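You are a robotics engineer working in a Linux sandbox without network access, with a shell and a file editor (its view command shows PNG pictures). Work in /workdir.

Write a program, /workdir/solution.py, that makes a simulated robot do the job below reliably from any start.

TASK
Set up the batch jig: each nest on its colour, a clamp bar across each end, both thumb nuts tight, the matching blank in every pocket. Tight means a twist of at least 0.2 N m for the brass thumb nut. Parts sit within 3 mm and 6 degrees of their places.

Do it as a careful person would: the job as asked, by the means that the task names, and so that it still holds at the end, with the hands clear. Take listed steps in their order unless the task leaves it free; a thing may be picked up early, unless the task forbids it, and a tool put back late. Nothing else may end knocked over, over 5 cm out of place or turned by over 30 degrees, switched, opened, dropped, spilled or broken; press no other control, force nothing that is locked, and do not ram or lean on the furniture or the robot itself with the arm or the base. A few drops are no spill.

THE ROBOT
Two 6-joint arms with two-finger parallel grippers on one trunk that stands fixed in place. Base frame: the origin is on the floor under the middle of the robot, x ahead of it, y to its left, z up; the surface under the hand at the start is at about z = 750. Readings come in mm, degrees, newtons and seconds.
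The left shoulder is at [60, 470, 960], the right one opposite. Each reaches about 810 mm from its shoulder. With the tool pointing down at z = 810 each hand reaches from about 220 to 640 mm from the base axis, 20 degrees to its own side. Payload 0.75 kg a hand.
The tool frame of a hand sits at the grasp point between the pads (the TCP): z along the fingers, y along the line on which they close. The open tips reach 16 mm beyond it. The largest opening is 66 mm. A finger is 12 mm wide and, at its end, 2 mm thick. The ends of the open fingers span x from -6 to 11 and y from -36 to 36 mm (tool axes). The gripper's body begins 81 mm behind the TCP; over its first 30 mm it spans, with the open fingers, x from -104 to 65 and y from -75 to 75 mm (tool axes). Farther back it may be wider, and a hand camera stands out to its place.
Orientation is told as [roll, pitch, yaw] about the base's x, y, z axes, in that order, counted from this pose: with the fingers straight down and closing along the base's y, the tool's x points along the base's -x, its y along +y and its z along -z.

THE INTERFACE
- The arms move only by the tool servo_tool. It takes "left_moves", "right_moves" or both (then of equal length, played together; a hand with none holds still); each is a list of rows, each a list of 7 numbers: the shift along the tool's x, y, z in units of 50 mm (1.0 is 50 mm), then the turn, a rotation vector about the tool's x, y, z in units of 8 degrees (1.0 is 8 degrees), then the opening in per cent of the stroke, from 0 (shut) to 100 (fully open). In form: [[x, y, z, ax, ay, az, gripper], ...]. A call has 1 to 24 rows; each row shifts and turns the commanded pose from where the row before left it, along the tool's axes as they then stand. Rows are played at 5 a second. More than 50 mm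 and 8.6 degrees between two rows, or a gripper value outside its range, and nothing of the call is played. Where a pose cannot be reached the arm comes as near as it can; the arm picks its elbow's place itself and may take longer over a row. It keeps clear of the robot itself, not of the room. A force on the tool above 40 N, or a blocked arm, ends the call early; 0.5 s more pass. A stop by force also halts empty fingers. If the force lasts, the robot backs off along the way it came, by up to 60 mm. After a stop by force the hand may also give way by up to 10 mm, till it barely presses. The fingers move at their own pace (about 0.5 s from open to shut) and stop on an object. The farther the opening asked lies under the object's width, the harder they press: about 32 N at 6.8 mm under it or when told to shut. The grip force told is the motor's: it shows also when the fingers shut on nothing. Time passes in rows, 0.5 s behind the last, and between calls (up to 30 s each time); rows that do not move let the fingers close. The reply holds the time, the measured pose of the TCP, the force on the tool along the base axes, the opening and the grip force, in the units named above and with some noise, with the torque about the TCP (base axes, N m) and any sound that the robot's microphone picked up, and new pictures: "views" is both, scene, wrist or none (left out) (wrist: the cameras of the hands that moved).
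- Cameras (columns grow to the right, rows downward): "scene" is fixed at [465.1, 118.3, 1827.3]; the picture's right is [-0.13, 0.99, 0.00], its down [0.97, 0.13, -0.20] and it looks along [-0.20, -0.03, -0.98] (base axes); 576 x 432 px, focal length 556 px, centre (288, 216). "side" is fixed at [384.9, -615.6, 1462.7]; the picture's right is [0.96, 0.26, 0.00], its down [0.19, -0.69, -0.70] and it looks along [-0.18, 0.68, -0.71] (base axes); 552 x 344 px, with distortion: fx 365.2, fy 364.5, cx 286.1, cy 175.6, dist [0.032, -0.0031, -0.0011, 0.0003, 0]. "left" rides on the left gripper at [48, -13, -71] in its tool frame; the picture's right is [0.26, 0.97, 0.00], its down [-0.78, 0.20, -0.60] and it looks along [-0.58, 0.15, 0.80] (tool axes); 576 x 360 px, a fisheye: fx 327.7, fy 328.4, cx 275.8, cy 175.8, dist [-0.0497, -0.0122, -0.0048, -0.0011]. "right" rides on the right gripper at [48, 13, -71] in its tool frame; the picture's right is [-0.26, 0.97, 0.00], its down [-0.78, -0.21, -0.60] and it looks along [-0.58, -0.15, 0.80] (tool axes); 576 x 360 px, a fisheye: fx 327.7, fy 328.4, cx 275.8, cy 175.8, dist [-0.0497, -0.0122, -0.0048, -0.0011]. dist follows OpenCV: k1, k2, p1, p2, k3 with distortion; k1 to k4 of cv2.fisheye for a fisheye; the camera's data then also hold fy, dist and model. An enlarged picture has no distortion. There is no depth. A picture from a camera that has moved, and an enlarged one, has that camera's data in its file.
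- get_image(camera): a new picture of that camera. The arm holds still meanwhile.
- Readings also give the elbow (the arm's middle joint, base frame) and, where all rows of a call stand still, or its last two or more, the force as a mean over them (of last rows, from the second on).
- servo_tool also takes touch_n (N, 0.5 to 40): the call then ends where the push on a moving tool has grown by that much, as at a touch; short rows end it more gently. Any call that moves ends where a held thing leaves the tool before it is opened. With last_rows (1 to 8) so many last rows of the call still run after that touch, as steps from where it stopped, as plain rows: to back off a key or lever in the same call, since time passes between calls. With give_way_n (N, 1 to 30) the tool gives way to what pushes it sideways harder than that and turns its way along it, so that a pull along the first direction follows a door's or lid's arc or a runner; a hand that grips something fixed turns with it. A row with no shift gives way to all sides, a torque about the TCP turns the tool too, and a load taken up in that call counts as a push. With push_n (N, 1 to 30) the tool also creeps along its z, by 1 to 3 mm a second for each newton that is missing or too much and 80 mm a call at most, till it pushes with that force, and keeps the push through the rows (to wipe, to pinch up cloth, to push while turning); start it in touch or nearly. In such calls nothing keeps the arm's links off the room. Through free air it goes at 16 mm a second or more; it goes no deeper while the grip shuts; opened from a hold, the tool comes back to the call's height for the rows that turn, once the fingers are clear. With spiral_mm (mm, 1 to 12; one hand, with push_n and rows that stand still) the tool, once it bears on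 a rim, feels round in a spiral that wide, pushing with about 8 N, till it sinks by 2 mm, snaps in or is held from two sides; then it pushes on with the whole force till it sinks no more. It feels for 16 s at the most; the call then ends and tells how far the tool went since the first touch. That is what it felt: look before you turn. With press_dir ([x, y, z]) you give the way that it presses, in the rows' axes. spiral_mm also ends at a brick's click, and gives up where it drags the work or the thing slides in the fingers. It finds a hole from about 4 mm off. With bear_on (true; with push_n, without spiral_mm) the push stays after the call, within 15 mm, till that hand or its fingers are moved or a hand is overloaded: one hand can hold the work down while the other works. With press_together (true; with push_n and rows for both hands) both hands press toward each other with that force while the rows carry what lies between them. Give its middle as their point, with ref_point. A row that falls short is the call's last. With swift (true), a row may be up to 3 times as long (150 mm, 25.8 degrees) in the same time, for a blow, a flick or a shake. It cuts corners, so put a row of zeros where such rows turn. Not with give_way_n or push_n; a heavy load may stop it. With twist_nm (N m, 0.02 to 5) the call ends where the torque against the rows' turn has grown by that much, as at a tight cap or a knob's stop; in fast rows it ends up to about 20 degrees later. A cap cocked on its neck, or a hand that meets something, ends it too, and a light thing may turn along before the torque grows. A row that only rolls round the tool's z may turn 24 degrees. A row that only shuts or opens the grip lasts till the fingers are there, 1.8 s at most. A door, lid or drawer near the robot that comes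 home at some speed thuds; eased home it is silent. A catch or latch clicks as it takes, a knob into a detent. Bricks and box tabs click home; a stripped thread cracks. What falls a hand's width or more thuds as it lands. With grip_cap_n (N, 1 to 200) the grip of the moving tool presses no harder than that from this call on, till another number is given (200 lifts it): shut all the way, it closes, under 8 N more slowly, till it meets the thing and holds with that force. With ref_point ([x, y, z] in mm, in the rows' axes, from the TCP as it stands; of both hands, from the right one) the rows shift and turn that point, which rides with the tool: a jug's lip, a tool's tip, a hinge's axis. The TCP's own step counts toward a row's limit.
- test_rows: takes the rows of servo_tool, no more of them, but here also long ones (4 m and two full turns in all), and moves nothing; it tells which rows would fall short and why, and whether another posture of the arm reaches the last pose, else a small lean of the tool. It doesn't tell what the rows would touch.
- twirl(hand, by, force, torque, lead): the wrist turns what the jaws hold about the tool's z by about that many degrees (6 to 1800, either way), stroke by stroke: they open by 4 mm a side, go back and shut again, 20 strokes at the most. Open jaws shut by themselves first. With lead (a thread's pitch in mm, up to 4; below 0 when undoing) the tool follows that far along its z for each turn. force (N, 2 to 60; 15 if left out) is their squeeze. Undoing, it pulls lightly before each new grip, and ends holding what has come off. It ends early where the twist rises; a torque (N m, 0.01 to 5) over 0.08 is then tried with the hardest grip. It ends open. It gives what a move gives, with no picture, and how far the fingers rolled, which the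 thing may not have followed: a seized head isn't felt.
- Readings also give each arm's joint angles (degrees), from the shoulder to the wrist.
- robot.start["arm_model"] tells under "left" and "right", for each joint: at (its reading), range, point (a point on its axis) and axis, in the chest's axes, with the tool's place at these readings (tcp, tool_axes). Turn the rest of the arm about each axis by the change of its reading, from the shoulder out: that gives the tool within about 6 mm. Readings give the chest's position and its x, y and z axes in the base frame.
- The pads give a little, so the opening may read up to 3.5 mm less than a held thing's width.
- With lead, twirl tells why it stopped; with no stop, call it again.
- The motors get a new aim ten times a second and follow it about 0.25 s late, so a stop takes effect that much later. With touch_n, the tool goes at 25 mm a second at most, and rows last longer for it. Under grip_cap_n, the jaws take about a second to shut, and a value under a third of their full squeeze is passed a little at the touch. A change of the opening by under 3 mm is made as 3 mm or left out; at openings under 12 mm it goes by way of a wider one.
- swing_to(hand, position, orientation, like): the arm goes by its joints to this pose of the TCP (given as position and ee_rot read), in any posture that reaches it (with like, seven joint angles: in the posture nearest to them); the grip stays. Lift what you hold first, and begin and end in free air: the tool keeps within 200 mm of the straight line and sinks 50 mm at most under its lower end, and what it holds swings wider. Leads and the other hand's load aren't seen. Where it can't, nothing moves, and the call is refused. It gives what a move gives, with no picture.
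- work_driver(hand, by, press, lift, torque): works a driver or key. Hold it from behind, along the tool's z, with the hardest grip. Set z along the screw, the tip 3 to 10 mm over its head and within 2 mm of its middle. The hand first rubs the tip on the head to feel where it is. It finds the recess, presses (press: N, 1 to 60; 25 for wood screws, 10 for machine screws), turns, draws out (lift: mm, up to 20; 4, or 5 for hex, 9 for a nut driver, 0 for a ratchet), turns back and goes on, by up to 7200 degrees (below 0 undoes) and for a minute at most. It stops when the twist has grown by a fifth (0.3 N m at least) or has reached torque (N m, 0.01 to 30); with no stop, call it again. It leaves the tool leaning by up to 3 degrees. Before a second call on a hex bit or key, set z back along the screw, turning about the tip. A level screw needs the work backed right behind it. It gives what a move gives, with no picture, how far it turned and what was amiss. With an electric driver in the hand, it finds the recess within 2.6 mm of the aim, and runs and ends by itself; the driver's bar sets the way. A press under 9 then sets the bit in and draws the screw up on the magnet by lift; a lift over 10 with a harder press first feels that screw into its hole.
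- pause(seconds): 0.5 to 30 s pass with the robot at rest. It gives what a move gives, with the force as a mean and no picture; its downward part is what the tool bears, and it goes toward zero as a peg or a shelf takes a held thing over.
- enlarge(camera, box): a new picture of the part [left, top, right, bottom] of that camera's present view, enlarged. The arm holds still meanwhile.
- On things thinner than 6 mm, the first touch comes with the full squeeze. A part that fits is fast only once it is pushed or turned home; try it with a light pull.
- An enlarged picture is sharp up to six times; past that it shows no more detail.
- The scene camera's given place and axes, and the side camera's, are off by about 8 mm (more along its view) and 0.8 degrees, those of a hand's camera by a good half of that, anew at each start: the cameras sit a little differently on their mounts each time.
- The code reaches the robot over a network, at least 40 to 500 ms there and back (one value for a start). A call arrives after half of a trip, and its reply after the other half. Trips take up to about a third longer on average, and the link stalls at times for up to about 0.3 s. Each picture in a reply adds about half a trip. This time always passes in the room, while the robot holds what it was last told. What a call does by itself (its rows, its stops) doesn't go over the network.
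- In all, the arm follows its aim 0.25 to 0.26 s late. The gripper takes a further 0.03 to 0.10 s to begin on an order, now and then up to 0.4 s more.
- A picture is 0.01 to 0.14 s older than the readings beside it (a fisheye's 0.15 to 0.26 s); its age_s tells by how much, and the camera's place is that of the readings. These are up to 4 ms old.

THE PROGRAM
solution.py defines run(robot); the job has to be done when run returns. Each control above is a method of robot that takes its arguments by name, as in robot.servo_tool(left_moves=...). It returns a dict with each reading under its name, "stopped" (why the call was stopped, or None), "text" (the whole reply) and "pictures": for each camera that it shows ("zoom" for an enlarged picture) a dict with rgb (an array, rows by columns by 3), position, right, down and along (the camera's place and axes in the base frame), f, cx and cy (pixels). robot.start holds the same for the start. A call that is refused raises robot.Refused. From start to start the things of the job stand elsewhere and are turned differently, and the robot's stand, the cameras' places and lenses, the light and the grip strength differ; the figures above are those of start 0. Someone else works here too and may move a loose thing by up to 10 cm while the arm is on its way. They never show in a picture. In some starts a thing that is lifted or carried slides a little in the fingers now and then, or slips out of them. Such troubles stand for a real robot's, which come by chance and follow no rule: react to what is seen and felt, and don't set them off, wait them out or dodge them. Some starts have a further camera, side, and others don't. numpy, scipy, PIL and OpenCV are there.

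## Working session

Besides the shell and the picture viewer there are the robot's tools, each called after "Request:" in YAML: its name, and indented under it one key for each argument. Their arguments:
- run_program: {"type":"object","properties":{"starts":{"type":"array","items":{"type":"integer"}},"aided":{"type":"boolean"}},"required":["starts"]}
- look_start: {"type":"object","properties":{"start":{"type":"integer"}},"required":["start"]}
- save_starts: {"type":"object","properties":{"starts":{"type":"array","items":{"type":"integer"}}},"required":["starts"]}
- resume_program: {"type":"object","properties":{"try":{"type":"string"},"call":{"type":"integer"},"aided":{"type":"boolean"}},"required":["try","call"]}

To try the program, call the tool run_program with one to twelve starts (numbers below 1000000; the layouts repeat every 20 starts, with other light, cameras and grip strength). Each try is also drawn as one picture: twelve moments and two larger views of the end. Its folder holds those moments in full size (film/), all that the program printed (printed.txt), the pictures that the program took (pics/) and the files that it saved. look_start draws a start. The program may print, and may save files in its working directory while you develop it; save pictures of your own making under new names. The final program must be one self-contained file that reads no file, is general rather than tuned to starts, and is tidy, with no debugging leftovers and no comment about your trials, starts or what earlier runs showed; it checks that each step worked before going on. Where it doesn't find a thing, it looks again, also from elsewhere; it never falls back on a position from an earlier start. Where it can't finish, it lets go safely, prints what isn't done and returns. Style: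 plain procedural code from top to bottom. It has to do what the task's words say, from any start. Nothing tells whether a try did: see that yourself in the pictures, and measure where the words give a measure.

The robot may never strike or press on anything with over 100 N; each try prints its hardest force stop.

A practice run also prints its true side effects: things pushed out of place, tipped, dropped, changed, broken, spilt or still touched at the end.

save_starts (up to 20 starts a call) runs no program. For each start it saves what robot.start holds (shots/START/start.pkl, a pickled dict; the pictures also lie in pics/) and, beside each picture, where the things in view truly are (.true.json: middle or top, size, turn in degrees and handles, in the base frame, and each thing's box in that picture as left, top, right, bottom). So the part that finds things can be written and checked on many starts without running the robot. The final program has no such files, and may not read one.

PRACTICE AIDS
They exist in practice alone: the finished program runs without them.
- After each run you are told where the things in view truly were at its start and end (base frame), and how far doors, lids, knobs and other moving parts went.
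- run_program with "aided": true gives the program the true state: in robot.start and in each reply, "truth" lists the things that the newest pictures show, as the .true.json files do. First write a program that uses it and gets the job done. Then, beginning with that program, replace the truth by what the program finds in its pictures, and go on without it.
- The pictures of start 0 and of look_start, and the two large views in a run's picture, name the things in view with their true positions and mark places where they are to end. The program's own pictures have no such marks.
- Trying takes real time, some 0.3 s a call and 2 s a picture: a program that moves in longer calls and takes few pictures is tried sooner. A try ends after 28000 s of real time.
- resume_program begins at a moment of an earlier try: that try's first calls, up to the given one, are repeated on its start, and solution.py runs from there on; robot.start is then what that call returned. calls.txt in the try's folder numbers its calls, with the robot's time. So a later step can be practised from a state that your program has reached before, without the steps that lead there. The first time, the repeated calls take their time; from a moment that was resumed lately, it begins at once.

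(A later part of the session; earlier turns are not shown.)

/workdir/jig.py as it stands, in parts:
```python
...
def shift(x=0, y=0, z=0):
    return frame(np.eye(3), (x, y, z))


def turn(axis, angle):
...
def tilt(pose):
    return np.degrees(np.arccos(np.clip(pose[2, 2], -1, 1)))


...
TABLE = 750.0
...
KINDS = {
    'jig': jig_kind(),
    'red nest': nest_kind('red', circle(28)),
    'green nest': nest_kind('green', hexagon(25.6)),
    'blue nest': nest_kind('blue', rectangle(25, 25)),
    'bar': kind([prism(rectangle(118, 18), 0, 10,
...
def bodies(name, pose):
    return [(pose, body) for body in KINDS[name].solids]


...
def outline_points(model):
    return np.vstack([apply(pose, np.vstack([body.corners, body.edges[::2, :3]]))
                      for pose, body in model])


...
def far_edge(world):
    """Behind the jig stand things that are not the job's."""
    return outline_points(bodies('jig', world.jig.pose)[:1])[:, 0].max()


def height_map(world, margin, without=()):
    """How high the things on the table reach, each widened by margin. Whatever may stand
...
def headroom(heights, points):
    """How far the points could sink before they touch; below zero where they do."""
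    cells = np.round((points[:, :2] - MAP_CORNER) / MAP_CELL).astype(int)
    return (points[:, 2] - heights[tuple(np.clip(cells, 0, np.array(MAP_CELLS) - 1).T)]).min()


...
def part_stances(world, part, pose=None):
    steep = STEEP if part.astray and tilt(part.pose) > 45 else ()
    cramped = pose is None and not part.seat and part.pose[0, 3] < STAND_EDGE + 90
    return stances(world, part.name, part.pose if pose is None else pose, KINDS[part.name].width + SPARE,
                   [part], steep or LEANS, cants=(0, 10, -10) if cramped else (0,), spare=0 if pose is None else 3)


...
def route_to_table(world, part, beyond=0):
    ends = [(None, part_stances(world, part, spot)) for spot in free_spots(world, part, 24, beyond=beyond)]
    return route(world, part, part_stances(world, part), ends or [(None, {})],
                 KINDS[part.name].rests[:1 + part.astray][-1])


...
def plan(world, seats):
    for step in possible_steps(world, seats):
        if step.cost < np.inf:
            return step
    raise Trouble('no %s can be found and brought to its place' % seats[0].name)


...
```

```bash
cd /workdir; cat tools/wrap.py tools/dv.py dev/e20.py tools/build.py tools/ed.py; cat dev_solution.py
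```

```text
"""Development wrapper: runs jig.py with logging."""
import sys, os, pickle, time, traceback, types, copy, json
import numpy as np, cv2
np.set_printoptions(precision=2, suppress=True, linewidth=200)
SRC = open('/workdir/jig.py').read()
J = types.ModuleType('jig'); sys.modules['jig'] = J
exec(compile(SRC, 'jig.py', 'exec'), J.__dict__)
NAMES={'jig plate':'jig','red nest':'red nest','green nest':'green nest','blue nest':'blue nest','clamp bar':'bar','brass thumb nut':'nut','brass seal':'seal','copper hexagon':'hexagon','aluminium cube':'cube'}
S = types.SimpleNamespace(n=0, last=None, world=None, truth=[], depth=0, calls=[], quiet=0, fits=[], all_fits=[])
OUT = open('log.txt', 'w')
def log(*a, show=False):
    t = '%4d %6.1f %s%s' % (S.n, S.last.get('clock', 0), '  ' * S.depth, ' '.join(str(x) for x in a))
    OUT.write(t + '\n'); OUT.flush()
    if show: print(t)
class Proxy:
    def __init__(s, robot): s._r = robot; s.start = robot.start; s.Refused = robot.Refused
    def __getattr__(s, name):
        f = getattr(s._r, name)
        def call(**k):
            t0 = time.time()
            try: r = f(**k)
            except s.Refused as e:
                log('REFUSED', name, {a: np.round(b, 1).tolist() if isinstance(b, list) else b for a, b in k.items()}, str(e)[:200]); raise
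            S.n += 1; S.last = dict(S.last, **r); r['real'] = time.time() - t0
            if r.get('pictures') and 'truth' in r: S.truth = r['truth']
            S.calls.append((S.n, name, k, {a: b for a, b in r.items() if a != 'pictures'}))
            if r.get('stopped'): log('STOPPED', name, r['stopped'][:160])
            for line in r.get('text', '').split('\n'):
                if 'sound' in line.lower() or 'heard' in line.lower(): log('SOUND', line[:200])
            return r
        return call
def snapshot(world):
    robots = world.robot; world.robot = None
    for a in world.arms: a.robot = None
    data = pickle.dumps(world)
    world.robot = robots
    for a in world.arms: a.robot = robots
    return data
def true_near(name, pose):
    c = [t for t in S.truth if NAMES.get(t['name']) == name]
    if not c: return ''
    t = min(c, key=lambda t: np.hypot(*(np.array(t['centre'][:2]) - pose[:2, 3])))
    return 'true %s z%s yaw %s tilt %s' % (t['centre'][:2], t['foot_top_z'][0], t['yaw'], t['tilt'])
def P(pose): return '%s h%.1f t%.1f' % (pose[:3, 3].round(1), J.heading(pose), J.tilt(pose))
def hook(name, before=None, after=None):
    if not hasattr(J, name): return
    f = getattr(J, name)
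    def g(*a, **k):
        n0, t0 = S.n, time.process_time()
        if before:
            m = before(*a, **k)
            if m: log(name, m)
        S.depth += 1
        try: r = f(*a, **k)
        except J.Trouble as e:
            if not getattr(e, 'told', 0): e.told = 1; log('TROUBLE in', name, ':', e)
            raise
        finally: S.depth -= 1
        if after:
            m = after(r, *a, **k)
            if m: log(name, '->', m, '(%d calls %.1fs)' % (S.n - n0, time.process_time() - t0) if S.n - n0 > 8 or time.process_time() - t0 > 1.5 else '')
        return r
    setattr(J, name, g)
os.makedirs('views', exist_ok=True); os.makedirs('ck', exist_ok=True)
def save_view(r, arm=None, *a, **k):
    if S.world is None: return
    if isinstance(arm, Proxy): arm = None
    pic = S.last['pictures']; pic = dict(pic[list(pic)[0]] if len(pic) == 1 or not hasattr(arm, 'name') else pic[arm.name])
    if not hasattr(arm, 'name'): pic = dict(rgb=np.clip(r.rgb, 0, 255).astype(np.uint8), scene=dict(vars(r), rgb=None, clear=None))
    pic['rgb'] = cv2.imencode('.png', pic['rgb'])[1]
    pickle.dump(dict(pic=pic, arm=getattr(arm, 'name', None), world=snapshot(S.world), truth=S.truth, pose=r.pose), open('views/%04d.pkl' % S.n, 'wb'))
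def checkpoint(world, *a, **k):
    S.world = world
    open('ck/%04d.pkl' % S.n, 'wb').write(snapshot(world))
    return ' '
def lean_of(st): return '%s%s q %s' % (st.key, ' cant' if abs(st.take - st.grip).max() > .01 else '', st.joints.round())
def install():
    hook('hand_view', after=save_view); hook('scene_view', after=save_view)
    hook('survey', checkpoint, lambda r, w: 'jig %s %s\n' % (P(w.jig.pose), true_near('jig', w.jig.pose)) + '\n'.join('      %s %s' % (p.name, P(p.pose)) for p in w.parts if not p.seat))
    hook('calibrate', after=lambda r, w, a: '%s off %s base %s mount %s' % (a.name, a.offsets, a.base, J.to_six(np.linalg.inv(a.drawn_mount) @ a.mount)))
    hook('adjust_arm', after=lambda r, *a: str(r))
    hook('look_closer', after=lambda r, w, s, *a: '%s %s' % (s, ['%s %.2f %s' % (f.name, f.score, f.pose[:2, 3].round()) for f in r if f.score > .5]))
    hook('plan', checkpoint, lambda r, *a: '%s %s cost %.2f | %s' % (r.part.name, 'SEAT %s' % r.seat.pose[:2, 3] if r.seat else 'STAGE %s' % P(r.move.end.pose), r.cost, lean_of(r.move.end)))
    hook('pick', lambda w, p, st: '%s %s %s' % (p.name, P(st.pose), lean_of(st)), lambda r, w, p, st: '%s gap %.1f' % (r, st.arm.gap))
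    hook('locate', after=lambda r, w, a, p, *x: '%s %s %s' % (r, P(p.pose), true_near(p.name, p.pose)))
    hook('approach', after=lambda r, a, pose, *x, **k: 'miss %s' % J.to_six(np.linalg.inv(pose) @ J.tool_pose(a)))
    def lo(a, pose): S.xy = J.tool_pose(a)[:2, 3]
    hook('lower', lo, lambda r, a, pose: 'short %.2f drift %s F %s' % (r, J.tool_pose(a)[:2, 3] - S.xy, S.last[a.name + '_wrist_force']))
    def mh(w, a, v, *x): S.hold = a.hold; S.taken = a.taken; S.fits = []
    hook('measure_hold', mh, lambda r, w, a, v, *x: 'change %s share %s gap %.1f %s' % (J.to_six(np.linalg.inv(S.hold) @ a.hold), ('%.2f' % S.fits[0] if S.fits else 'HIDDEN') + (' SLID %.2f' % max(S.fits) if S.taken is not a.taken else ''), a.gap, true_near(a.held.name, J.tool_pose(a) @ a.hold)))
    J.print = lambda *a: log('PRINT', *a)
    f0 = J.fit
    def fit(*a, **k):
        S.fit = f0(*a, **k); S.fits.append(S.fit.share); S.all_fits = S.all_fits[-3:] + [S.fit]; return S.fit
    J.fit = fit
    hook('find_jig', after=lambda r, w, v, reach, *x: 'reach %s share %.2f n %d moved %s' % (reach, r.share, r.count, J.to_six(np.linalg.inv(w.jig.pose) @ r.pose)) if all(a.calibrated for a in w.arms) else '')
    hook('sideways', after=lambda r, a, tool: '%.2f %s' % (r, J.to_six(np.linalg.inv(tool @ a.hold) @ J.tool_pose(a) @ a.hold)))
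    hook('seat_sighting', after=lambda r, v, seat, pose, *x: '%s score %.2f share %.2f lie %s %s %s' % (seat.name, r.score, r.share, J.to_six(r.lie), 'IN' if r.seat else 'OUT', true_near(seat.name, pose)))
    hook('insert', lambda *a: ' ', lambda r, *a: 'done'); hook('put_down', lambda *a: ' ', lambda r, *a: 'done')
    hook('tighten', checkpoint, lambda r, *a: 'done'); hook('inspect', checkpoint); hook('set_aside', lambda *a: ' ')
    hook('free_rolls', after=lambda r, w, st, n: '%s %s' % (r, lean_of(st)))
    def st(a): return 'q5 %.0f M %.2f at %s gap %.1f F %s' % (a.joints[5], -a.moment @ J.tool_pose(a)[:3, 2], J.tool_pose(a)[:3, 3].round(1), a.gap, S.last[a.name + '_wrist_force'])
    hook('take_nut', after=lambda r, a, goal, roll: st(a) + ' off %s' % (J.tool_pose(a) - J.tool_pose(a, goal))[:3, 3])
    hook('play_rows', after=lambda r, a, rows, **k: st(a) + ' ' + str(k) + ' ' + S.last['text'][:0] if k else '')
    hook('feel_for_pocket', after=lambda r, a, tool: 'moved %s' % (r - tool)[:3, 3])
    hook('twist_home', after=lambda r, a: S.last['text'][:160].replace('\n', ' '))
    hook('push_in', after=lambda r, a, seat, tool: '%s z %.1f' % (r < 5, J.tool_pose(a)[2, 3] - tool[2, 3]))
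    def sn(r, w, a, seat, tool):
        pl = np.linalg.inv(w.jig.pose @ seat.pose)
        return '%s %s %s' % (r, ' | '.join('%.2f %s t%.1f' % (f.share, (pl @ f.pose)[:3, 3], J.tilt(pl @ f.pose)) for f in S.all_fits[-2:]), true_near('nut', w.jig.pose @ seat.pose))
    hook('start_nut', after=sn); hook('press_seal', checkpoint, lambda r, *a: 'done')
    hook('hover_over', after=lambda r, *a: lean_of(r))
    hook('glide', after=lambda r, a, way: '%d rows, off %s gap %.1f' % (len(way), (a.joints - way[-1]).round(1), a.gap))
    def tv(w, a, q, *x): S.glided = S.n; S.q0 = a.joints; S.ng = sum(c[1] == 'servo_tool' for c in S.calls)
    hook('travel', tv, lambda r, w, a, q, *x: 'NO GLIDE %s %s -> %s' % (a.held.name, S.q0.round(), q.round()) if a.held and S.ng == sum(c[1] == 'servo_tool' for c in S.calls) else '')
    hook('wrench', after=lambda r, a: '%.2f' % r)
    hook('swing', after=lambda r, a, q: st(a) if sys._getframe(2).f_code.co_name in ('wrench', 'start_nut') else '')
def run(robot):
    open('jig_copy.txt', 'w').write(SRC)
    S.last = robot.start; S.truth = robot.start.get('truth', []); install(); t0 = time.time(); p = Proxy(robot)
    try:
        if robot.start['clock'] > 1:
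            path = open('/workdir/resume.txt').read().strip(); S.n = int(os.path.basename(path)[:4])
            w = pickle.load(open(path, 'rb')); w.robot = p; S.world = w
            for a in w.arms: a.robot = p
            keep = J.tidy_up, J.survey
            def once(world): J.tidy_up, J.survey = keep
            if w.jig: J.tidy_up, J.survey = (lambda *a: None), once
            J.finish(w)
        else: J.run(p)
    except Exception:
        log(traceback.format_exc()[-1500:]); print('CRASH', traceback.format_exc()[-150:])
    finally:
        w = S.world
        log('END done %s/16 real %.0fs cpu %.0fs' % (sum(s.done for s in w.seats) if w else 0, time.time() - t0, time.process_time()), show=True)
        pickle.dump(S.calls, open('calls.pkl', 'wb'))
import sys,glob,pickle,json,time; sys.path.insert(0,'/workdir'); sys.path.insert(0,'/workdir/tools')
exec(open('/workdir/tools/build.py').read())
import jig as J
from jig import *
from PIL import Image
np.set_printoptions(precision=2,suppress=True,linewidth=200)
NAMES={'jig plate':'jig','red nest':'red nest','green nest':'green nest','blue nest':'blue nest','clamp bar':'bar','brass thumb nut':'nut','brass seal':'seal','copper hexagon':'hexagon','aluminium cube':'cube'}
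def true_things(L):
    return [(NAMES[t['name']],shift(*t['centre'][:2],t['foot_top_z'][0])@turn('z',t['yaw'])) for t in L if t['name'] in NAMES]
def stitched(o):
    d=o['scene']['pictures']['scene']; big=dict(d); H,W=d['rgb'].shape[:2]
    rgb=cv2.resize(d['rgb'],None,fx=3,fy=3,interpolation=cv2.INTER_CUBIC)
    for t in o['tiles']:
        k=3*d['f']/t['f']
        A=np.array([[k,0,3*d['cx']-.5-k*(t['cx']-.5)],[0,k,3*d['cy']-.5-k*(t['cy']-.5)]])
        cv2.warpAffine(t['rgb'],A,(3*W,3*H),rgb,borderMode=cv2.BORDER_TRANSPARENT)
    big.update(rgb=rgb,f=3*d['f'],cx=3*d['cx'],cy=3*d['cy']); big.pop('fy',None)
    return make_view(big)
def load_survey(s):
    o=pickle.load(open(glob.glob(f'/workdir/runs/02[01]_start{s}/survey.pkl')[0],'rb'))
    return o,stitched(o),true_things(o['scene']['truth'])
def draw(view,items,scale=2,screens=(),box=None):
    im=cv2.resize(np.clip(view.rgb,0,255).astype(np.uint8),None,fx=scale,fy=scale,interpolation=cv2.INTER_CUBIC)
    for model,col in items:
        P,*_=visible_edges(view,model,list(screens))
        for u in (project(view,P)+.5)*scale-.5: cv2.circle(im,(int(u[0]*16),int(u[1]*16)),12,col,-1,cv2.LINE_AA,4)
    if box is not None: im=im[int(box[1]*scale):int(box[3]*scale),int(box[0]*scale):int(box[2]*scale)]
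    return im
def sheet(ims,cols,out='/workdir/view/a.png'):
    h=max(i.shape[0] for i in ims); w=max(i.shape[1] for i in ims); M=np.zeros((h*((len(ims)+cols-1)//cols),w*cols,3),np.uint8)
    for k,i in enumerate(ims): M[h*(k//cols):h*(k//cols)+i.shape[0],w*(k%cols):w*(k%cols)+i.shape[1]]=i
    Image.fromarray(M).save(out)
def label(im,t):
    im=np.ascontiguousarray(im); cv2.putText(im,t,(3,12),0,.42,(0,0,0),3); cv2.putText(im,t,(3,12),0,.42,(255,255,0),1); return im
def rundir(run):
    import os
    return f'/workdir/runs/{run}' if os.path.isdir(f'/workdir/runs/{run}') else glob.glob(f'/workdir/runs/{run}*')[0]
def load_view(run,n):
    d=pickle.load(open(rundir(run)+'/views/%04d.pkl'%n,'rb'))
    pic=dict(d['pic']); pic['rgb']=cv2.imdecode(pic['rgb'],1); w=pickle.loads(d['world'])
    if 'scene' in pic: v=Record(**dict(pic['scene'],rgb=pic['rgb'].astype(np.float32),clear=np.pad(np.ones(np.array(pic['rgb'].shape[:2])-6,np.uint8),3)))
    else: v=make_view(pic,d['pose'])
    arm=next((a for a in w.arms if a.name==d['arm']),None)
    return v,w,arm,d['truth']
def views_of(run): return sorted(int(f[-8:-4]) for f in glob.glob(rundir(run)+'/views/*.pkl'))
def boxof(v,model,m=25):
    u=project(v,outline_points(model)); lo=np.maximum(u.min(0)-m,0); hi=np.minimum(u.max(0)+m,v.rgb.shape[1::-1]); return [*lo,*hi]
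import sys; sys.path.insert(0,'/workdir/tools')
import wrap; from wrap import J, log, S, true_near
import numpy as np
from jig import *
def tz(arm,name='seal'):
    return true_near(name,tool_pose(arm)@arm.hold)
def fresh(): S.truth=S.last.get('truth',S.truth)
state=dict(seal=0,nut=0,spoil=False)
th=J.twist_home
def twist_home(arm):
    fresh(); log('BEFORE',tz(arm),tool_pose(arm)[:3,3])
    if arm.held:
        mode=state['seal']%3; state['seal']+=1; log('MODE',mode)
        if mode==0: return
        way=tool_pose(arm)[:3,0 if mode==1 else 1]*[1,1,0]; way/=np.linalg.norm(way)
        J.swing(arm,J.posture(arm,shift(*(9*way))@tool_pose(arm))+arm.lead)
    th(arm); fresh(); log('AFTER',tz(arm),tool_pose(arm)[:3,3])
J.twist_home=twist_home
ins=J.insert
def insert(world,stance,seat):
    ins(world,stance,seat)
    if seat.name=='seal': seat.done=False
    if seat.name=='nut': seat.done=True
J.insert=insert
sn=J.start_nut
def start_nut(world,arm,seat,tool):
    k=state['nut']; state['nut']+=1
    if k==0:
        a=np.random.default_rng(int(world.jig.pose[1,3])%100).random()*6.28
        tool=shift(2.4*np.cos(a),2.4*np.sin(a))@tool; log('OFFSET NUT')
    r=sn(world,arm,seat,tool); fresh(); log('NUT',r,tz(arm,'nut'))
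    if r and k and not state['spoil']:
        state['spoil']=True; log('FALSE ALARM')
        J.swing(arm,J.rolled(arm,arm.aim,arm.aim[5]*arm.side-65)); return False
    return r
J.start_nut=start_nut
def work0(world,w=J.work):
    for s in world.seats:
        if s.name not in('red nest','seal','nut'): s.done=True
    w(world)
J.work=work0; J.inspect=lambda w:None
run=wrap.run
import glob
src=''.join(open(f).read() for f in sorted(glob.glob('/workdir/src/[a-z]_*.py'))).rstrip()+'\n'
open('/workdir/jig.py','w').write(src)
def sub(f,a,b,n=1):
    f='/workdir/src/'+f if '/' not in f else f
    s=open(f).read(); assert s.count(a)>=1,(f,a)
    if n==1: assert s.count(a)==1,(f,a,s.count(a))
    open(f,'w').write(s.replace(a,b))
def between(f,a,b,new):
    """replace from the line starting with a up to (not including) b"""
    f='/workdir/src/'+f if '/' not in f else f
    s=open(f).read(); i=s.index(a); j=s.index(b,i+1) if b else len(s)
    open(f,'w').write(s[:i]+new+s[j:])
import sys
sys.path.insert(0, '/workdir/tools')
from wrap import run
```

```bash
cd /workdir; cat tools/an66.py; cat tools/an68.py; python tools/an66.py; grep -n "TROUBLE\|look_closer\|locate\|plan ->\|pick" runs/035_start16/log.txt | cut -c1-220 | tail -70
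```

```text
from dv import *
run='035_start16'; ims=[]
for n,c in [(180,(404,-299)),(206,(404,-299)),(210,(404,-299)),(240,(404,-299)),(307,(404,-299)),(348,(404,-299)),(360,(404,-299)),(386,(332,-7)),(303,(365,-112)),(352,(365,-112)),(356,(365,-112))]:
    v,w,arm,truth=load_view(run,n)
    u=project(v,np.array([[*c,763.]]))[0]; r=65
    a=np.pad(np.clip(v.rgb,0,255).astype(np.uint8),((r,r),(r,r),(0,0)))[int(u[1]):int(u[1])+2*r,int(u[0]):int(u[0])+2*r]
    ims.append(label(cv2.resize(a,None,fx=2.4,fy=2.4,interpolation=cv2.INTER_CUBIC),'%d eye %s'%(n,(v.pose[:3,3]-[*c,763]).round())))
sheet(ims,4)
from dv import *
for n in (206,240,307):
    w=pickle.load(open('/workdir/runs/035_start16/ck/%04d.pkl'%n,'rb'))
    p=[p for p in w.parts if p.name=='nut' and not p.seat][0]
    print(n,p.pose[:3,3],tilt(p.pose),p.astray,w.doubt)
    st=part_stances(w,p); print('  start',{k:round(v.cost,1) for k,v in st.items()})
    sp=free_spots(w,p,48,KINDS['nut'].rests[1]); print('  spots',len(sp),np.unique(np.array([s[:2,3] for s in sp]).round(-1),axis=0).tolist())
    print('  between',[{k[:2]:round(v.cost,1) for k,v in part_stances(w,p,s).items()} for s in sp])
    t=time.time(); r=route_to_table(w,p); print('  ',r.cost,time.time()-t)
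10:  72   94.5   look_closer -> [311.61 128.82 749.95] ['seal 0.75 [312. 129.]'] 
29:  72   94.5 plan -> red nest SEAT [  0. -45.] cost 0.05 | ('left', 0, 0) q [ 41.  34.  97.  -4.  50. -50.] 
30:  72   94.5 pick red nest [400.  420.7 750. ] h7.0 t0.0 ('left', 0, 0) q [  8.  25. 118.  -4.  38.  14.]
31:  76   98.7   locate -> True [402.2 420.6 751.5] h7.1 t0.5 true [414.0, 429.0] z750.0 yaw 7.0 tilt 0 
34:  83  106.0 pick -> True gap 40.7 (11 calls 0.2s)
55: 106  127.2 plan -> nut SEAT [-84.   0.] cost 1.45 | ('left', 23, 0) q [  18.   31.   97.   21.   61. -117.] 
56: 106  127.2 pick nut [ 284.7 -154.7  750. ] h-73.6 t0.0 ('left', 23, 0) q [69. 62. 46. -1. 50. -7.]
57: 111  132.3   locate -> True [ 284.3 -153.   747.5] h-73.6 t0.3 true [294.0, -143.0] z750.0 yaw 178.0 tilt 0 
60: 118  138.9 pick -> True gap 24.4 (12 calls 0.1s)
80: 137  158.3 plan -> nut SEAT [84.  0.] cost 1.91 | ('right', 29, 0) q [56. 61. 41.  3. 48. -4.] 
81: 137  158.3 pick nut [ 360.  -328.6  750. ] h149.8 t0.0 ('right', 29, 0) q [  14.   33.  106.   22.   63. -148.]
82: 144  168.1   locate -> True [ 356.1 -325.4  750.9] h149.8 t0.2 true [440.0, 274.0] z791.0 yaw 96.0 tilt 0 
85: 151  174.7 pick -> True gap 24.4 (14 calls 0.1s)
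88: 152  176.8       TROUBLE in glide : the right arm was stopped in row 5 (right hand): the held thing left the tool; the commanded pose is now the measured one
91: 175  200.1   look_closer -> [312.44 129.19 750.  ] ['seal 0.80 [312. 129.]'] 
108: 175  200.1 plan -> nut SEAT [84.  0.] cost 2.37 | ('right', 29, 0) q [56. 61. 40.  2. 48. -4.] 
109: 175  200.1 pick nut [ 409.1 -299.4  750. ] h136.4 t0.0 ('right', 29, 0) q [  14.   38.   97.   27.   63. -136.]
110: 180  207.6     TROUBLE in locate : the nut is not where it was
113: 201  229.3   look_closer -> [312.27 129.49 750.  ] ['seal 0.82 [312. 129.]', 'nut 0.58 [311. 133.]', 'nut 0.58 [311. 133.]', 'nut 0.53 [313. 129.]'] (4 calls 3.3s)
114: 206  239.6   look_closer -> [ 409.06 -299.41  750.  ] ['nut 0.65 [ 400. -300.]', 'nut 0.70 [ 400. -300.]', 'nut 0.69 [ 400. -299.]', 'nut 0.64 [ 404. -299.]', 'nut 0.72 [ 403. -300.]', 'nut 0.54 [ 405. -299.]'] (5 c
131: 206  239.6 plan -> nut STAGE [286.8  55.5 763. ] h45.0 t90.0 cost 10.02 | ('right', 135, 0) q [ 73.  46.  90. -84.  18. 105.] (0 calls 2.2s)
132: 206  239.6 pick nut [ 402.8 -299.6  773.2] h-72.8 t178.0 ('right', 135, 0) q [ 46.  44.  96. -40.  70. -36.]
133: 210  248.8   locate -> True [ 404.  -301.1  767.9] h-72.8 t179.7 true [440.0, 274.0] z791.0 yaw 96.0 tilt 0 
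136: 212  251.0   TROUBLE in pick : something is in the way of the fingers at the nut
139: 235  273.9   look_closer -> [312.26 129.09 750.  ] ['nut 0.52 [315. 130.]', 'seal 0.79 [312. 129.]', 'nut 0.52 [311. 131.]', 'nut 0.52 [311. 131.]', 'nut 0.55 [313. 129.]'] (4 calls 3.2s)
140: 240  283.8   look_closer -> [ 404.03 -301.12  750.  ] ['nut 0.54 [ 400. -300.]', 'nut 0.55 [ 402. -298.]', 'nut 0.58 [ 397. -302.]', 'nut 0.70 [ 403. -300.]', 'nut 0.71 [ 403. -300.]', 'nut 0.62 [ 406. -299.]', 'nut
157: 240  283.8 plan -> hexagon STAGE [ 405.4 -185.9  750. ] h60.0 t0.0 cost 0.11 | ('right', 0, 0) q [ 40.  37.  92.  -1.  50. -18.] (0 calls 2.9s)
158: 240  283.8 pick hexagon [284.  -11.9 750. ] h136.1 t0.0 ('right', 0, 0) q [ 64.  47.  72.  -1.  60. -70.]
159: 244  293.3   locate -> True [284.2 -10.9 749. ] h136.6 t0.3 true [294.0, -1.0] z750.0 yaw 136.0 tilt 0 
162: 252  300.9 pick -> True gap 24.4 (12 calls 0.1s)
171: 263  313.4 plan -> seal STAGE [ 429.4 -269.9  750. ] h45.0 t0.0 cost 0.04 | ('right', 0, 0) q [ 30.  33. 100.  -1.  46. -14.] (0 calls 3.5s)
172: 263  313.4 pick seal [380.  -19.4 750. ] h45.2 t0.0 ('right', 0, 0) q [55. 57. 52. -1. 70. 11.]
173: 267  320.4   locate -> True [379.8 -19.6 750.4] h45.2 t0.4 true [389.0, -10.0] z750.0 yaw -2.0 tilt 0 
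176: 272  325.4 pick -> True gap 26.3 (9 calls 0.1s)
179: 275  329.6       TROUBLE in glide : the right arm was stopped in row 7 (right hand): the held thing left the tool; the commanded pose is now the measured one
184: 298  352.9   look_closer -> [312.04 129.2  750.  ] ['nut 0.52 [315. 130.]', 'seal 0.79 [312. 129.]', 'nut 0.55 [313. 131.]', 'seal 0.79 [312. 129.]', 'seal 0.80 [311. 129.]', 'seal 0.51 [300. 124.]', 'seal 0.51 [322
185: 303  365.7   look_closer -> [ 409.66 -170.08  750.  ] ['nut 0.50 [ 368. -116.]', 'seal 0.53 [ 364. -127.]', 'seal 0.63 [ 377. -116.]', 'seal 0.63 [ 353. -112.]'] (5 calls 5.4s)
186: 307  374.4   look_closer -> [ 403.14 -299.75  750.  ] ['nut 0.60 [ 400. -300.]', 'nut 0.65 [ 400. -299.]', 'nut 0.66 [ 399. -300.]', 'nut 0.71 [ 403. -300.]', 'nut 0.71 [ 403. -300.]', 'nut 0.71 [ 403. -300.]', 'nut
203: 307  374.4 plan -> cube STAGE [ 453.4 -197.9  750. ] h0.0 t0.0 cost 0.39 | ('right', 8, 0) q [37. 38. 90. -7. 45. 44.] (0 calls 5.6s)
204: 307  374.4 pick cube [302.6 -64.7 750. ] h-45.3 t0.0 ('right', 8, 0) q [ 62.  42.  83. -10.  57. 114.]
205: 311  387.4   locate -> True [303.  -64.3 750.8] h-45.7 t0.5 true [312.0, -54.0] z750.0 yaw 134.0 tilt 0 
208: 319  394.8 pick -> True gap 24.1 (12 calls 0.1s)
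211: 320  395.5       TROUBLE in swing : the right arm was stopped (right hand): the held thing left the tool; the commanded pose is now the measured one
216: 343  419.0   look_closer -> [311.07 128.93 750.  ] ['nut 0.55 [315. 131.]', 'seal 0.79 [312. 129.]', 'nut 0.57 [311. 135.]', 'nut 0.54 [314. 131.]', 'nut 0.57 [311. 135.]', 'seal 0.80 [312. 129.]', 'seal 0.80 [311. 
217: 348  431.7   look_closer -> [ 403.3 -299.7  750. ] ['nut 0.60 [ 404. -302.]', 'nut 0.88 [ 402. -297.]', 'nut 0.56 [ 406. -304.]'] (5 calls 4.3s)
218: 352  441.0   look_closer -> [ 352.96 -112.08  750.  ] ['seal 0.76 [362. -85.]', 'seal 0.52 [ 360. -113.]', 'seal 0.51 [ 360. -113.]', 'seal 0.53 [ 349. -110.]', 'seal 0.53 [ 373. -114.]', 'seal 0.53 [ 349. -110.]'] 
219: 356  446.6   look_closer -> [333.13 -23.92 750.  ] ['seal 0.79 [363. -85.]', 'seal 0.71 [ 380. -117.]', 'seal 0.71 [ 357. -113.]', 'seal 0.64 [ 345. -103.]', 'seal 0.61 [ 370. -108.]'] (4 calls 1.9s)
236: 356  446.6 plan -> nut STAGE [333.4  -5.9 750. ] h75.0 t0.0 cost 0.35 | ('right', -8, 0) q [ 60.  60.  45.  -3.  81. -12.] (0 calls 1.5s)
237: 356  446.6 pick nut [ 401.9 -296.7  749.6] h119.6 t17.9 ('right', -8, 0) q [  22.   28.  112.   15.   40. -107.]
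238: 360  455.0   locate -> True [ 400.4 -290.6  742.2] h119.4 t12.4 true [440.0, 274.0] z791.0 yaw 96.0 tilt 0 
241: 366  460.9 pick -> True gap 25.2 (10 calls 0.2s)
250: 379  475.2 plan -> nut SEAT [84.  0.] cost 0.17 | ('left', 0, 0) q [  45.   45.   68.   -4.   68. -106.] (0 calls 2.9s)
251: 379  475.2 pick nut [331.6  -6.6 750. ] h-149.7 t0.0 ('left', 0, 0) q [ 60.  53.  61.  -4.  67. -91.]
252: 386  487.3     TROUBLE in locate : the nut is not where it was
```

View /workdir/view/a.png

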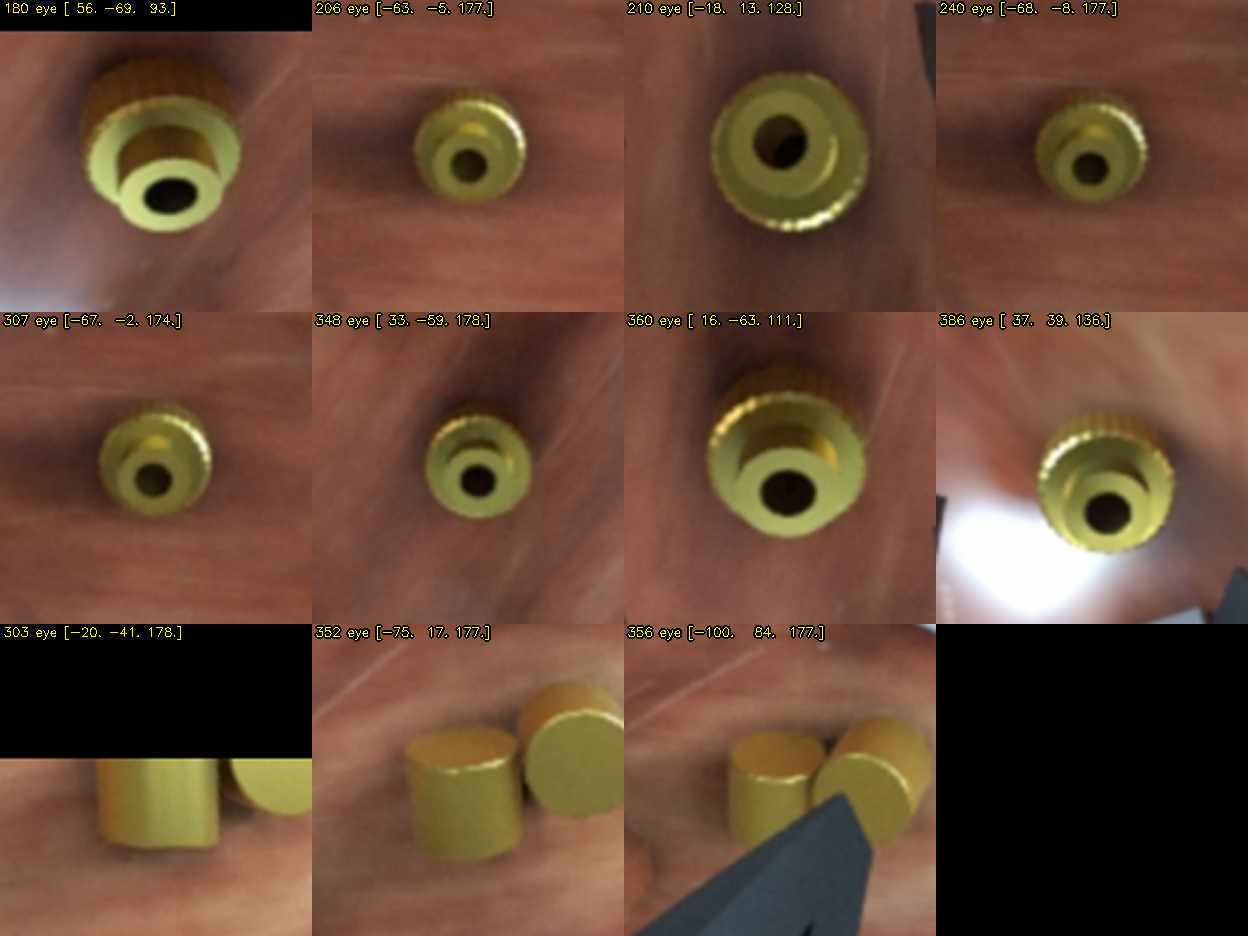

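```bash
cd /workdir; cat tools/an19.py; cat tools/an67.py; python tools/an67.py 2>&1 | cut -c1-200 | tail -60; nproc; free -g
```

```text
from dv import *
W=pickle.load(open('/workdir/view/worlds.pkl','rb')); tot=0;N=0
for s in range(100,120) if len(sys.argv)<2 else map(int,sys.argv[1:]):
    world=W[s]; world.handled=set()
    t0=time.time(); out=[]
    try:
      for n in range(40):
        left=[s_ for s_ in world.seats if not s_.part]
        if not left: break
        b=plan(world,[s_ for s_ in left if s_.stage==left[0].stage]); m=b.move
        lean=m.start.key[1]; out.append('%s%s%s%d/%d%s:%.1f'%(b.part.name[:1] if 'nest' not in b.part.name else b.part.name[0].upper(),'>' if b.seat else '~',m.start.arm.name[0].upper(),lean,-m.start.key[2],'c' if abs(m.start.take-m.start.grip).max()>.01 else '',m.cost))
        b.part.pose=m.end.pose; tot+=m.cost; N+=1
        if b.seat: b.seat.part=b.part; b.part.seat=b.seat
    except Trouble as e: out.append('TROUBLE %s'%e)
    print(s,'%.0fs'%(time.time()-t0),len(out),' '.join(o for o in out if '~' in o or 'TRO' in o or 'c:' in o or len(sys.argv)==2 or float(o.split(':')[1])>1.5),flush=True)
print(tot,N)
import sys,re,os,glob,pickle,numpy as np
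for r in sorted(glob.glob('/workdir/runs/0[2-9]*_*/log.txt')):
    run=r.split('/')[-2]; L=open(r).read().split('\n')
    if not os.path.exists(r[:-7]+'calls.pkl'): continue
    C={c[0]:c for c in pickle.load(open(r[:-7]+'calls.pkl','rb'))}
    name=None; ev=[]
    for i,l in enumerate(L):
        m=re.search(r" pick (\S+(?: nest)?) \[",l)
        if m: name=m[1]
        if 'STOPPED' in l and 'left the tool' in l or 'has slipped' in l and 'TROUBLE' in l:
            n=int(l.split()[0]); c=C[n]; arm='left' if 'left hand' in l else 'right'
            pos=c[3].get(arm+'_position')
            sc=[k for k in sorted(C) if k>n and C[k][1]=='get_image' and C[k][2].get('camera')=='scene']
            odd=''
            if sc and 'truth' in C[sc[0]][3]:
                T=[t for t in C[sc[0]][3]['truth'] if name.split()[0] in t['name']]
                if T and pos:
                    t=min(T,key=lambda t:np.hypot(t['centre'][0]-pos[0],t['centre'][1]-pos[1])-200*(t['tilt']>10)); odd='%s z%s tilt %s d %.0f'%(t['centre'][:2],t['foot_top_z'],t['tilt'],np.hypot(t['centre'][0]-pos[0],t['centre'][1]-pos[1]))
            print(run,n,name,c[1],pos,odd)
024_start7 303 nut swing_to [448.9, -43.7, 853.5] 
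026_start0 121 red nest swing_to [395.8, 187.3, 865.9] [393.0, 190.0] z[772.0, 802.0] tilt 32 d 4
026_start10 412 nut swing_to [388.4, 0.0, 837.1] [376.0, 1.0] z[775.0, 817.0] tilt 62 d 12
026_start2 411 nut get_image None 
026_start6 436 nut swing_to [380.2, 103.5, 846.6] [356.0, -192.0] z[750.0, 771.0] tilt 0 d 296
026_start6 643 nut swing_to [491.9, -321.3, 834.7] [499.0, -336.0] z[747.0, 779.0] tilt 90 d 16
029_start11 1322 seal swing_to [329.7, -498.7, 1073.8] [541.0, -222.0] z[750.0, 774.0] tilt 0 d 348
029_start11 1790 seal swing_to [501.2, -24.9, 865.2] [444.0, 40.0] z[766.0, 791.0] tilt 1 d 87
032_start11 156 blue nest servo_tool [487.0, 45.8, 843.4] [487.0, 69.0] z[774.0, 784.0] tilt 0 d 23
032_start11 281 bar swing_to [516.6, -345.2, 805.4] [488.0, -349.0] z[750.0, 760.0] tilt 0 d 29
032_start11 461 nut servo_tool [512.4, -476.3, 817.2] [490.0, -44.0] z[784.0, 805.0] tilt 0 d 433
032_start11 1075 seal servo_tool [416.3, -150.0, 831.0] [409.0, -195.0] z[750.0, 774.0] tilt 0 d 46
032_start16 125 red nest servo_tool [406.1, 329.8, 826.5] [405.0, 367.0] z[750.0, 760.0] tilt 0 d 37
034_start302 281 bar swing_to [361.5, -14.4, 802.3] [353.0, -31.0] z[750.0, 760.0] tilt 0 d 19
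034_start302 901 cube swing_to [364.0, 24.5, 813.4] [361.0, 32.0] z[750.0, 774.0] tilt 0 d 8
034_start304 198 red nest servo_tool [350.8, 341.0, 811.2] [347.0, 336.0] z[750.0, 760.0] tilt 0 d 6
034_start304 408 nut servo_tool [323.6, -255.8, 818.9] [323.0, -262.0] z[750.0, 771.0] tilt 0 d 6
034_start305 284 bar swing_to [397.4, 239.9, 809.3] [404.0, 224.0] z[750.0, 760.0] tilt 0 d 17
034_start315 149 blue nest servo_tool [473.9, 387.3, 823.6] [460.0, 435.0] z[750.0, 760.0] tilt 0 d 50
034_start315 935 seal swing_to [532.5, -16.5, 813.9] [533.0, -11.0] z[750.0, 774.0] tilt 0 d 6
035_start16 152 nut servo_tool [384.4, -220.4, 826.8] [440.0, 274.0] z[791.0, 812.0] tilt 0 d 498
035_start16 275 seal servo_tool [421.7, -155.3, 818.1] [376.0, -104.0] z[748.0, 780.0] tilt 90 d 69
035_start16 320 cube swing_to [311.3, -52.6, 818.6] [316.0, -48.0] z[750.0, 774.0] tilt 0 d 7
035_start6 224 seal servo_tool [417.2, -62.3, 822.5] [417.0, -67.0] z[750.0, 774.0] tilt 0 d 5
035_start9 459 seal swing_to [359.7, 92.8, 819.1] [338.0, 89.0] z[750.0, 774.0] tilt 0 d 22
2
               total        used        free      shared  buff/cache   available
Mem:               3           0           3           0           0           3
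Swap:              0           0           0
```

```bash
cd /workdir; grep -h "locate -> " runs/03[1-5]*/log.txt | awk '{for(i=1;i<=NF;i++) if($i ~ /^t[0-9.]+$/){t=substr($i,2)+0; if(t>7) print}}' | cut -c1-160; cat tools/an61.py
```

```text
 496  663.0   locate -> True [ 519.3 -471.7  769. ] h-60.3 t90.1 true [490.0, -44.0] z784.0 yaw 116.0 tilt 0 
 517  689.3   locate -> True [382.1 -79.6 762.3] h135.0 t88.4 true [490.0, -44.0] z784.0 yaw 116.0 tilt 0 
1258 1638.1   locate -> True [339.5 118.5 784.3] h-75.1 t167.6 true [394.0, -221.0] z744.0 yaw -133.0 tilt 90 
1283 1668.3   locate -> True [323.9  25.  764.3] h-135.0 t87.5 true [394.0, -221.0] z744.0 yaw -133.0 tilt 90 
 210  248.8   locate -> True [ 404.  -301.1  767.9] h-72.8 t179.7 true [440.0, 274.0] z791.0 yaw 96.0 tilt 0 
 360  455.0   locate -> True [ 400.4 -290.6  742.2] h119.4 t12.4 true [440.0, 274.0] z791.0 yaw 96.0 tilt 0 
from dv import *
import re
run='034_start309'
for l in open(rundir(run)+'/log.txt'):
    m=re.match(r"\s*(\d+).*look_closer -> \[(.*?)\]",l)
    if not m or int(m[1])>900: continue
    n=int(m[1]); spot=np.array([float(x) for x in m[2].split()])
    v,w,arm,truth=load_view(run,n)
    off=w.jig.pose[:3,3]-[490,140,750]; c=np.array([394,-221,763.])+off
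    v=past_hand(arm,v); t0=time.time()
    low, high = spot[:2] - 90, np.minimum(spot[:2] + 90, [far_edge(w) + 25, np.inf])
    F=table_sightings(w,v,['nut'],low,high,10)+stray_sightings(w,v,'nut',low,high)
    F=choose(F,['nut']*3,0.4)
    print(n,spot[:2].round(),'IN ' if (abs(c-spot)[:2]<90).all() else '   ','%.1fs'%(time.time()-t0),' | '.join('%.2f %s t%.0f h%.0f'%(f.score,(middle('nut',f.pose)-c).round(),tilt(f.pose),np.degrees(np.arctan2(f.pose[1,2],f.pose[0,2]))) for f in F))
```

```bash
cd /workdir; cp -r src dev/src_035; cat > tools/an69.py <<'EOF'
from dv import *
import copy
W=pickle.load(open('/workdir/view/worlds.pkl','rb')); 
cases=[]; rng=np.random.default_rng(1)
for s in range(100,120):
    world=W[s]; world.handled=set(); world.misled=[]
    for n in range(40):
        left=[s_ for s_ in world.seats if not s_.part]
        if not left: break
        b=plan(world,[s_ for s_ in left if s_.stage==left[0].stage]); m=b.move
        if len(KINDS[b.part.name].rests)>1 and (b.part.name=='nut' or rng.random()<.35):
            for rest in KINDS[b.part.name].rests[1:]:
                H=height_map(world,0,[b.part])
                for k in range(200):
                    t=rng.random(); xy=(1-t)*b.part.pose[:2,3]+t*m.end.pose[:2,3]+rng.normal(size=2)*(20+k/4)
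                    pose=shift(*xy,TABLE)@turn('z',rng.random()*360)@rest
                    if headroom(H,outline_points(bodies(b.part.name,shift(z=.6)@pose)))>0 and xy[0]>world.bounds[0][0] and xy[0]<far_edge(world)+10: break
                else: continue
                w=copy.deepcopy(world); i=[p is b.part for p in world.parts].index(True)
                w.parts[i].pose=pose; w.parts[i].astray=True; cases.append((s,w,i))
        b.part.pose=m.end.pose
        if b.seat: b.seat.part=b.part; b.part.seat=b.seat
    print(s,len(cases),flush=True)
pickle.dump(cases,open('/workdir/view/fallen.pkl','wb'))
EOF
cat > tools/an70.py <<'EOF'
from dv import *
C=pickle.load(open('/workdir/view/fallen.pkl','rb')); a,b=int(sys.argv[1]),int(sys.argv[2]); bad=0;N=0;T=0
only=[int(x) for x in sys.argv[3:]]
for k,(s,w,i) in enumerate(C):
    if k%b!=a or (only and k not in only): continue
    p=w.parts[i]; head='%d s%d %s t%.0f %s'%(k,s,p.name,tilt(p.pose),p.pose[:2,3].round()); out=[]; t0=time.time()
    for n in range(4):
        r=route_to_table(w,p)
        if r.cost==np.inf: out.append('FAIL start=%s'%list({k[:2] for k in part_stances(w,p)})); bad+=1; break
        out.append('%s%d:%.1f'%(r.move.start.key[0][0],r.move.start.key[1],r.move.cost)); p.pose=r.move.end.pose; p.astray=tilt(p.pose)>45
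        if not p.astray: break
    N+=1; T+=len(out)
    if len(out)>(1 if 't90' in head else 2) or 'FAIL' in out[-1] or only: print(head,' '.join(out),'%.0fs'%(time.time()-t0),flush=True)
print('bad',bad,'of',N,'moves',T)
EOF
cd tools; time python an69.py | tail -1
```

```text
119 149
real	3m19.529s
user	3m12.866s
sys	0m6.767s
```

```bash
cd /workdir/tools; export OMP_NUM_THREADS=1; (timeout 560 python an70.py 0 4 > /tmp/o0.txt 2>&1 &  timeout 560 python an70.py 1 4 > /tmp/o1.txt 2>&1; wait); cat /tmp/o0.txt /tmp/o1.txt | cut -c1-170
```

```text
0 s100 nut t90 [335. 104.] l-90:2.2 l-45:3.8 3s
8 s101 nut t90 [ 347. -205.] FAIL start=[] 2s
16 s102 nut t90 [432. -18.] l90:2.9 r-45:3.9 3s
20 s103 nut t180 [304. -55.] FAIL start=[] 2s
24 s103 nut t180 [331. -46.] FAIL start=[] 2s
36 s105 nut t180 [ 408. -180.] FAIL start=[] 2s
40 s105 nut t180 [447.  25.] FAIL start=[] 2s
44 s106 nut t90 [ 393. -133.] r-90:2.2 r-45:3.7 3s
48 s106 nut t90 [ 403. -215.] r90:0.9 r-45:3.7 3s
52 s107 nut t90 [ 367. -264.] r90:1.1 l-45:3.7 3s
60 s108 nut t180 [407. -58.] FAIL start=[] 2s
64 s108 nut t180 [420.  49.] FAIL start=[] 2s
68 s109 nut t180 [472. -62.] FAIL start=[] 2s
72 s109 nut t180 [436.  11.] FAIL start=[] 2s
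76 s110 nut t180 [359. -58.] FAIL start=[] 2s
80 s110 nut t180 [294. -23.] FAIL start=[] 2s
92 s112 nut t90 [ 351. -185.] r90:1.0 r-45:3.9 3s
100 s113 nut t180 [357. -86.] FAIL start=[] 2s
108 s114 nut t180 [341. -45.] FAIL start=[] 2s
112 s115 nut t180 [359. 178.] FAIL start=[] 2s
116 s115 nut t180 [394.  76.] FAIL start=[] 2s
128 s117 nut t180 [ 252. -136.] FAIL start=[] 2s
136 s118 nut t180 [ 344. -216.] FAIL start=[] 2s
140 s118 seal t90 [430. -22.] r90:1.0 r-45:3.7 3s
144 s119 nut t180 [ 509. -267.] FAIL start=[] 2s
bad 18 of 38 moves 45
1 s100 nut t180 [332.  93.] FAIL start=[] 2s
9 s101 nut t180 [ 339. -238.] FAIL start=[] 2s
13 s102 nut t180 [386. 140.] FAIL start=[] 2s
17 s102 nut t180 [419.  27.] FAIL start=[] 2s
21 s103 nut t90 [ 280. -249.] r-90:1.1 r45:4.9 3s
29 s104 nut t180 [ 285. -231.] FAIL start=[] 2s
37 s105 nut t90 [431. -28.] FAIL start=[] 2s
45 s106 nut t180 [367. -54.] FAIL start=[] 2s
49 s106 nut t180 [ 483. -307.] FAIL start=[] 2s
53 s107 nut t180 [ 352. -176.] FAIL start=[] 2s
69 s109 nut t90 [ 428. -216.] r90:1.1 r-45:4.1 3s
73 s109 hexagon t90 [352.  15.] l-90:0.9 l-45:3.8 2s
85 s111 nut t180 [ 458. -287.] FAIL start=[] 2s
93 s112 nut t180 [352. -76.] FAIL start=[] 2s
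97 s113 nut t90 [460. -66.] r90:1.2 r-45:3.7 3s
113 s115 nut t90 [ 372. -204.] r-90:5.2 r-45:4.5 3s
121 s116 nut t180 [336.  -8.] FAIL start=[] 2s
125 s117 nut t90 [ 293. -246.] FAIL start=[] 2s
133 s118 nut t90 [350. 156.] FAIL start=[] 2s
141 s119 nut t90 [ 378. -103.] r-135:2.4 r-45:3.8 3s
bad 14 of 37 moves 43
```

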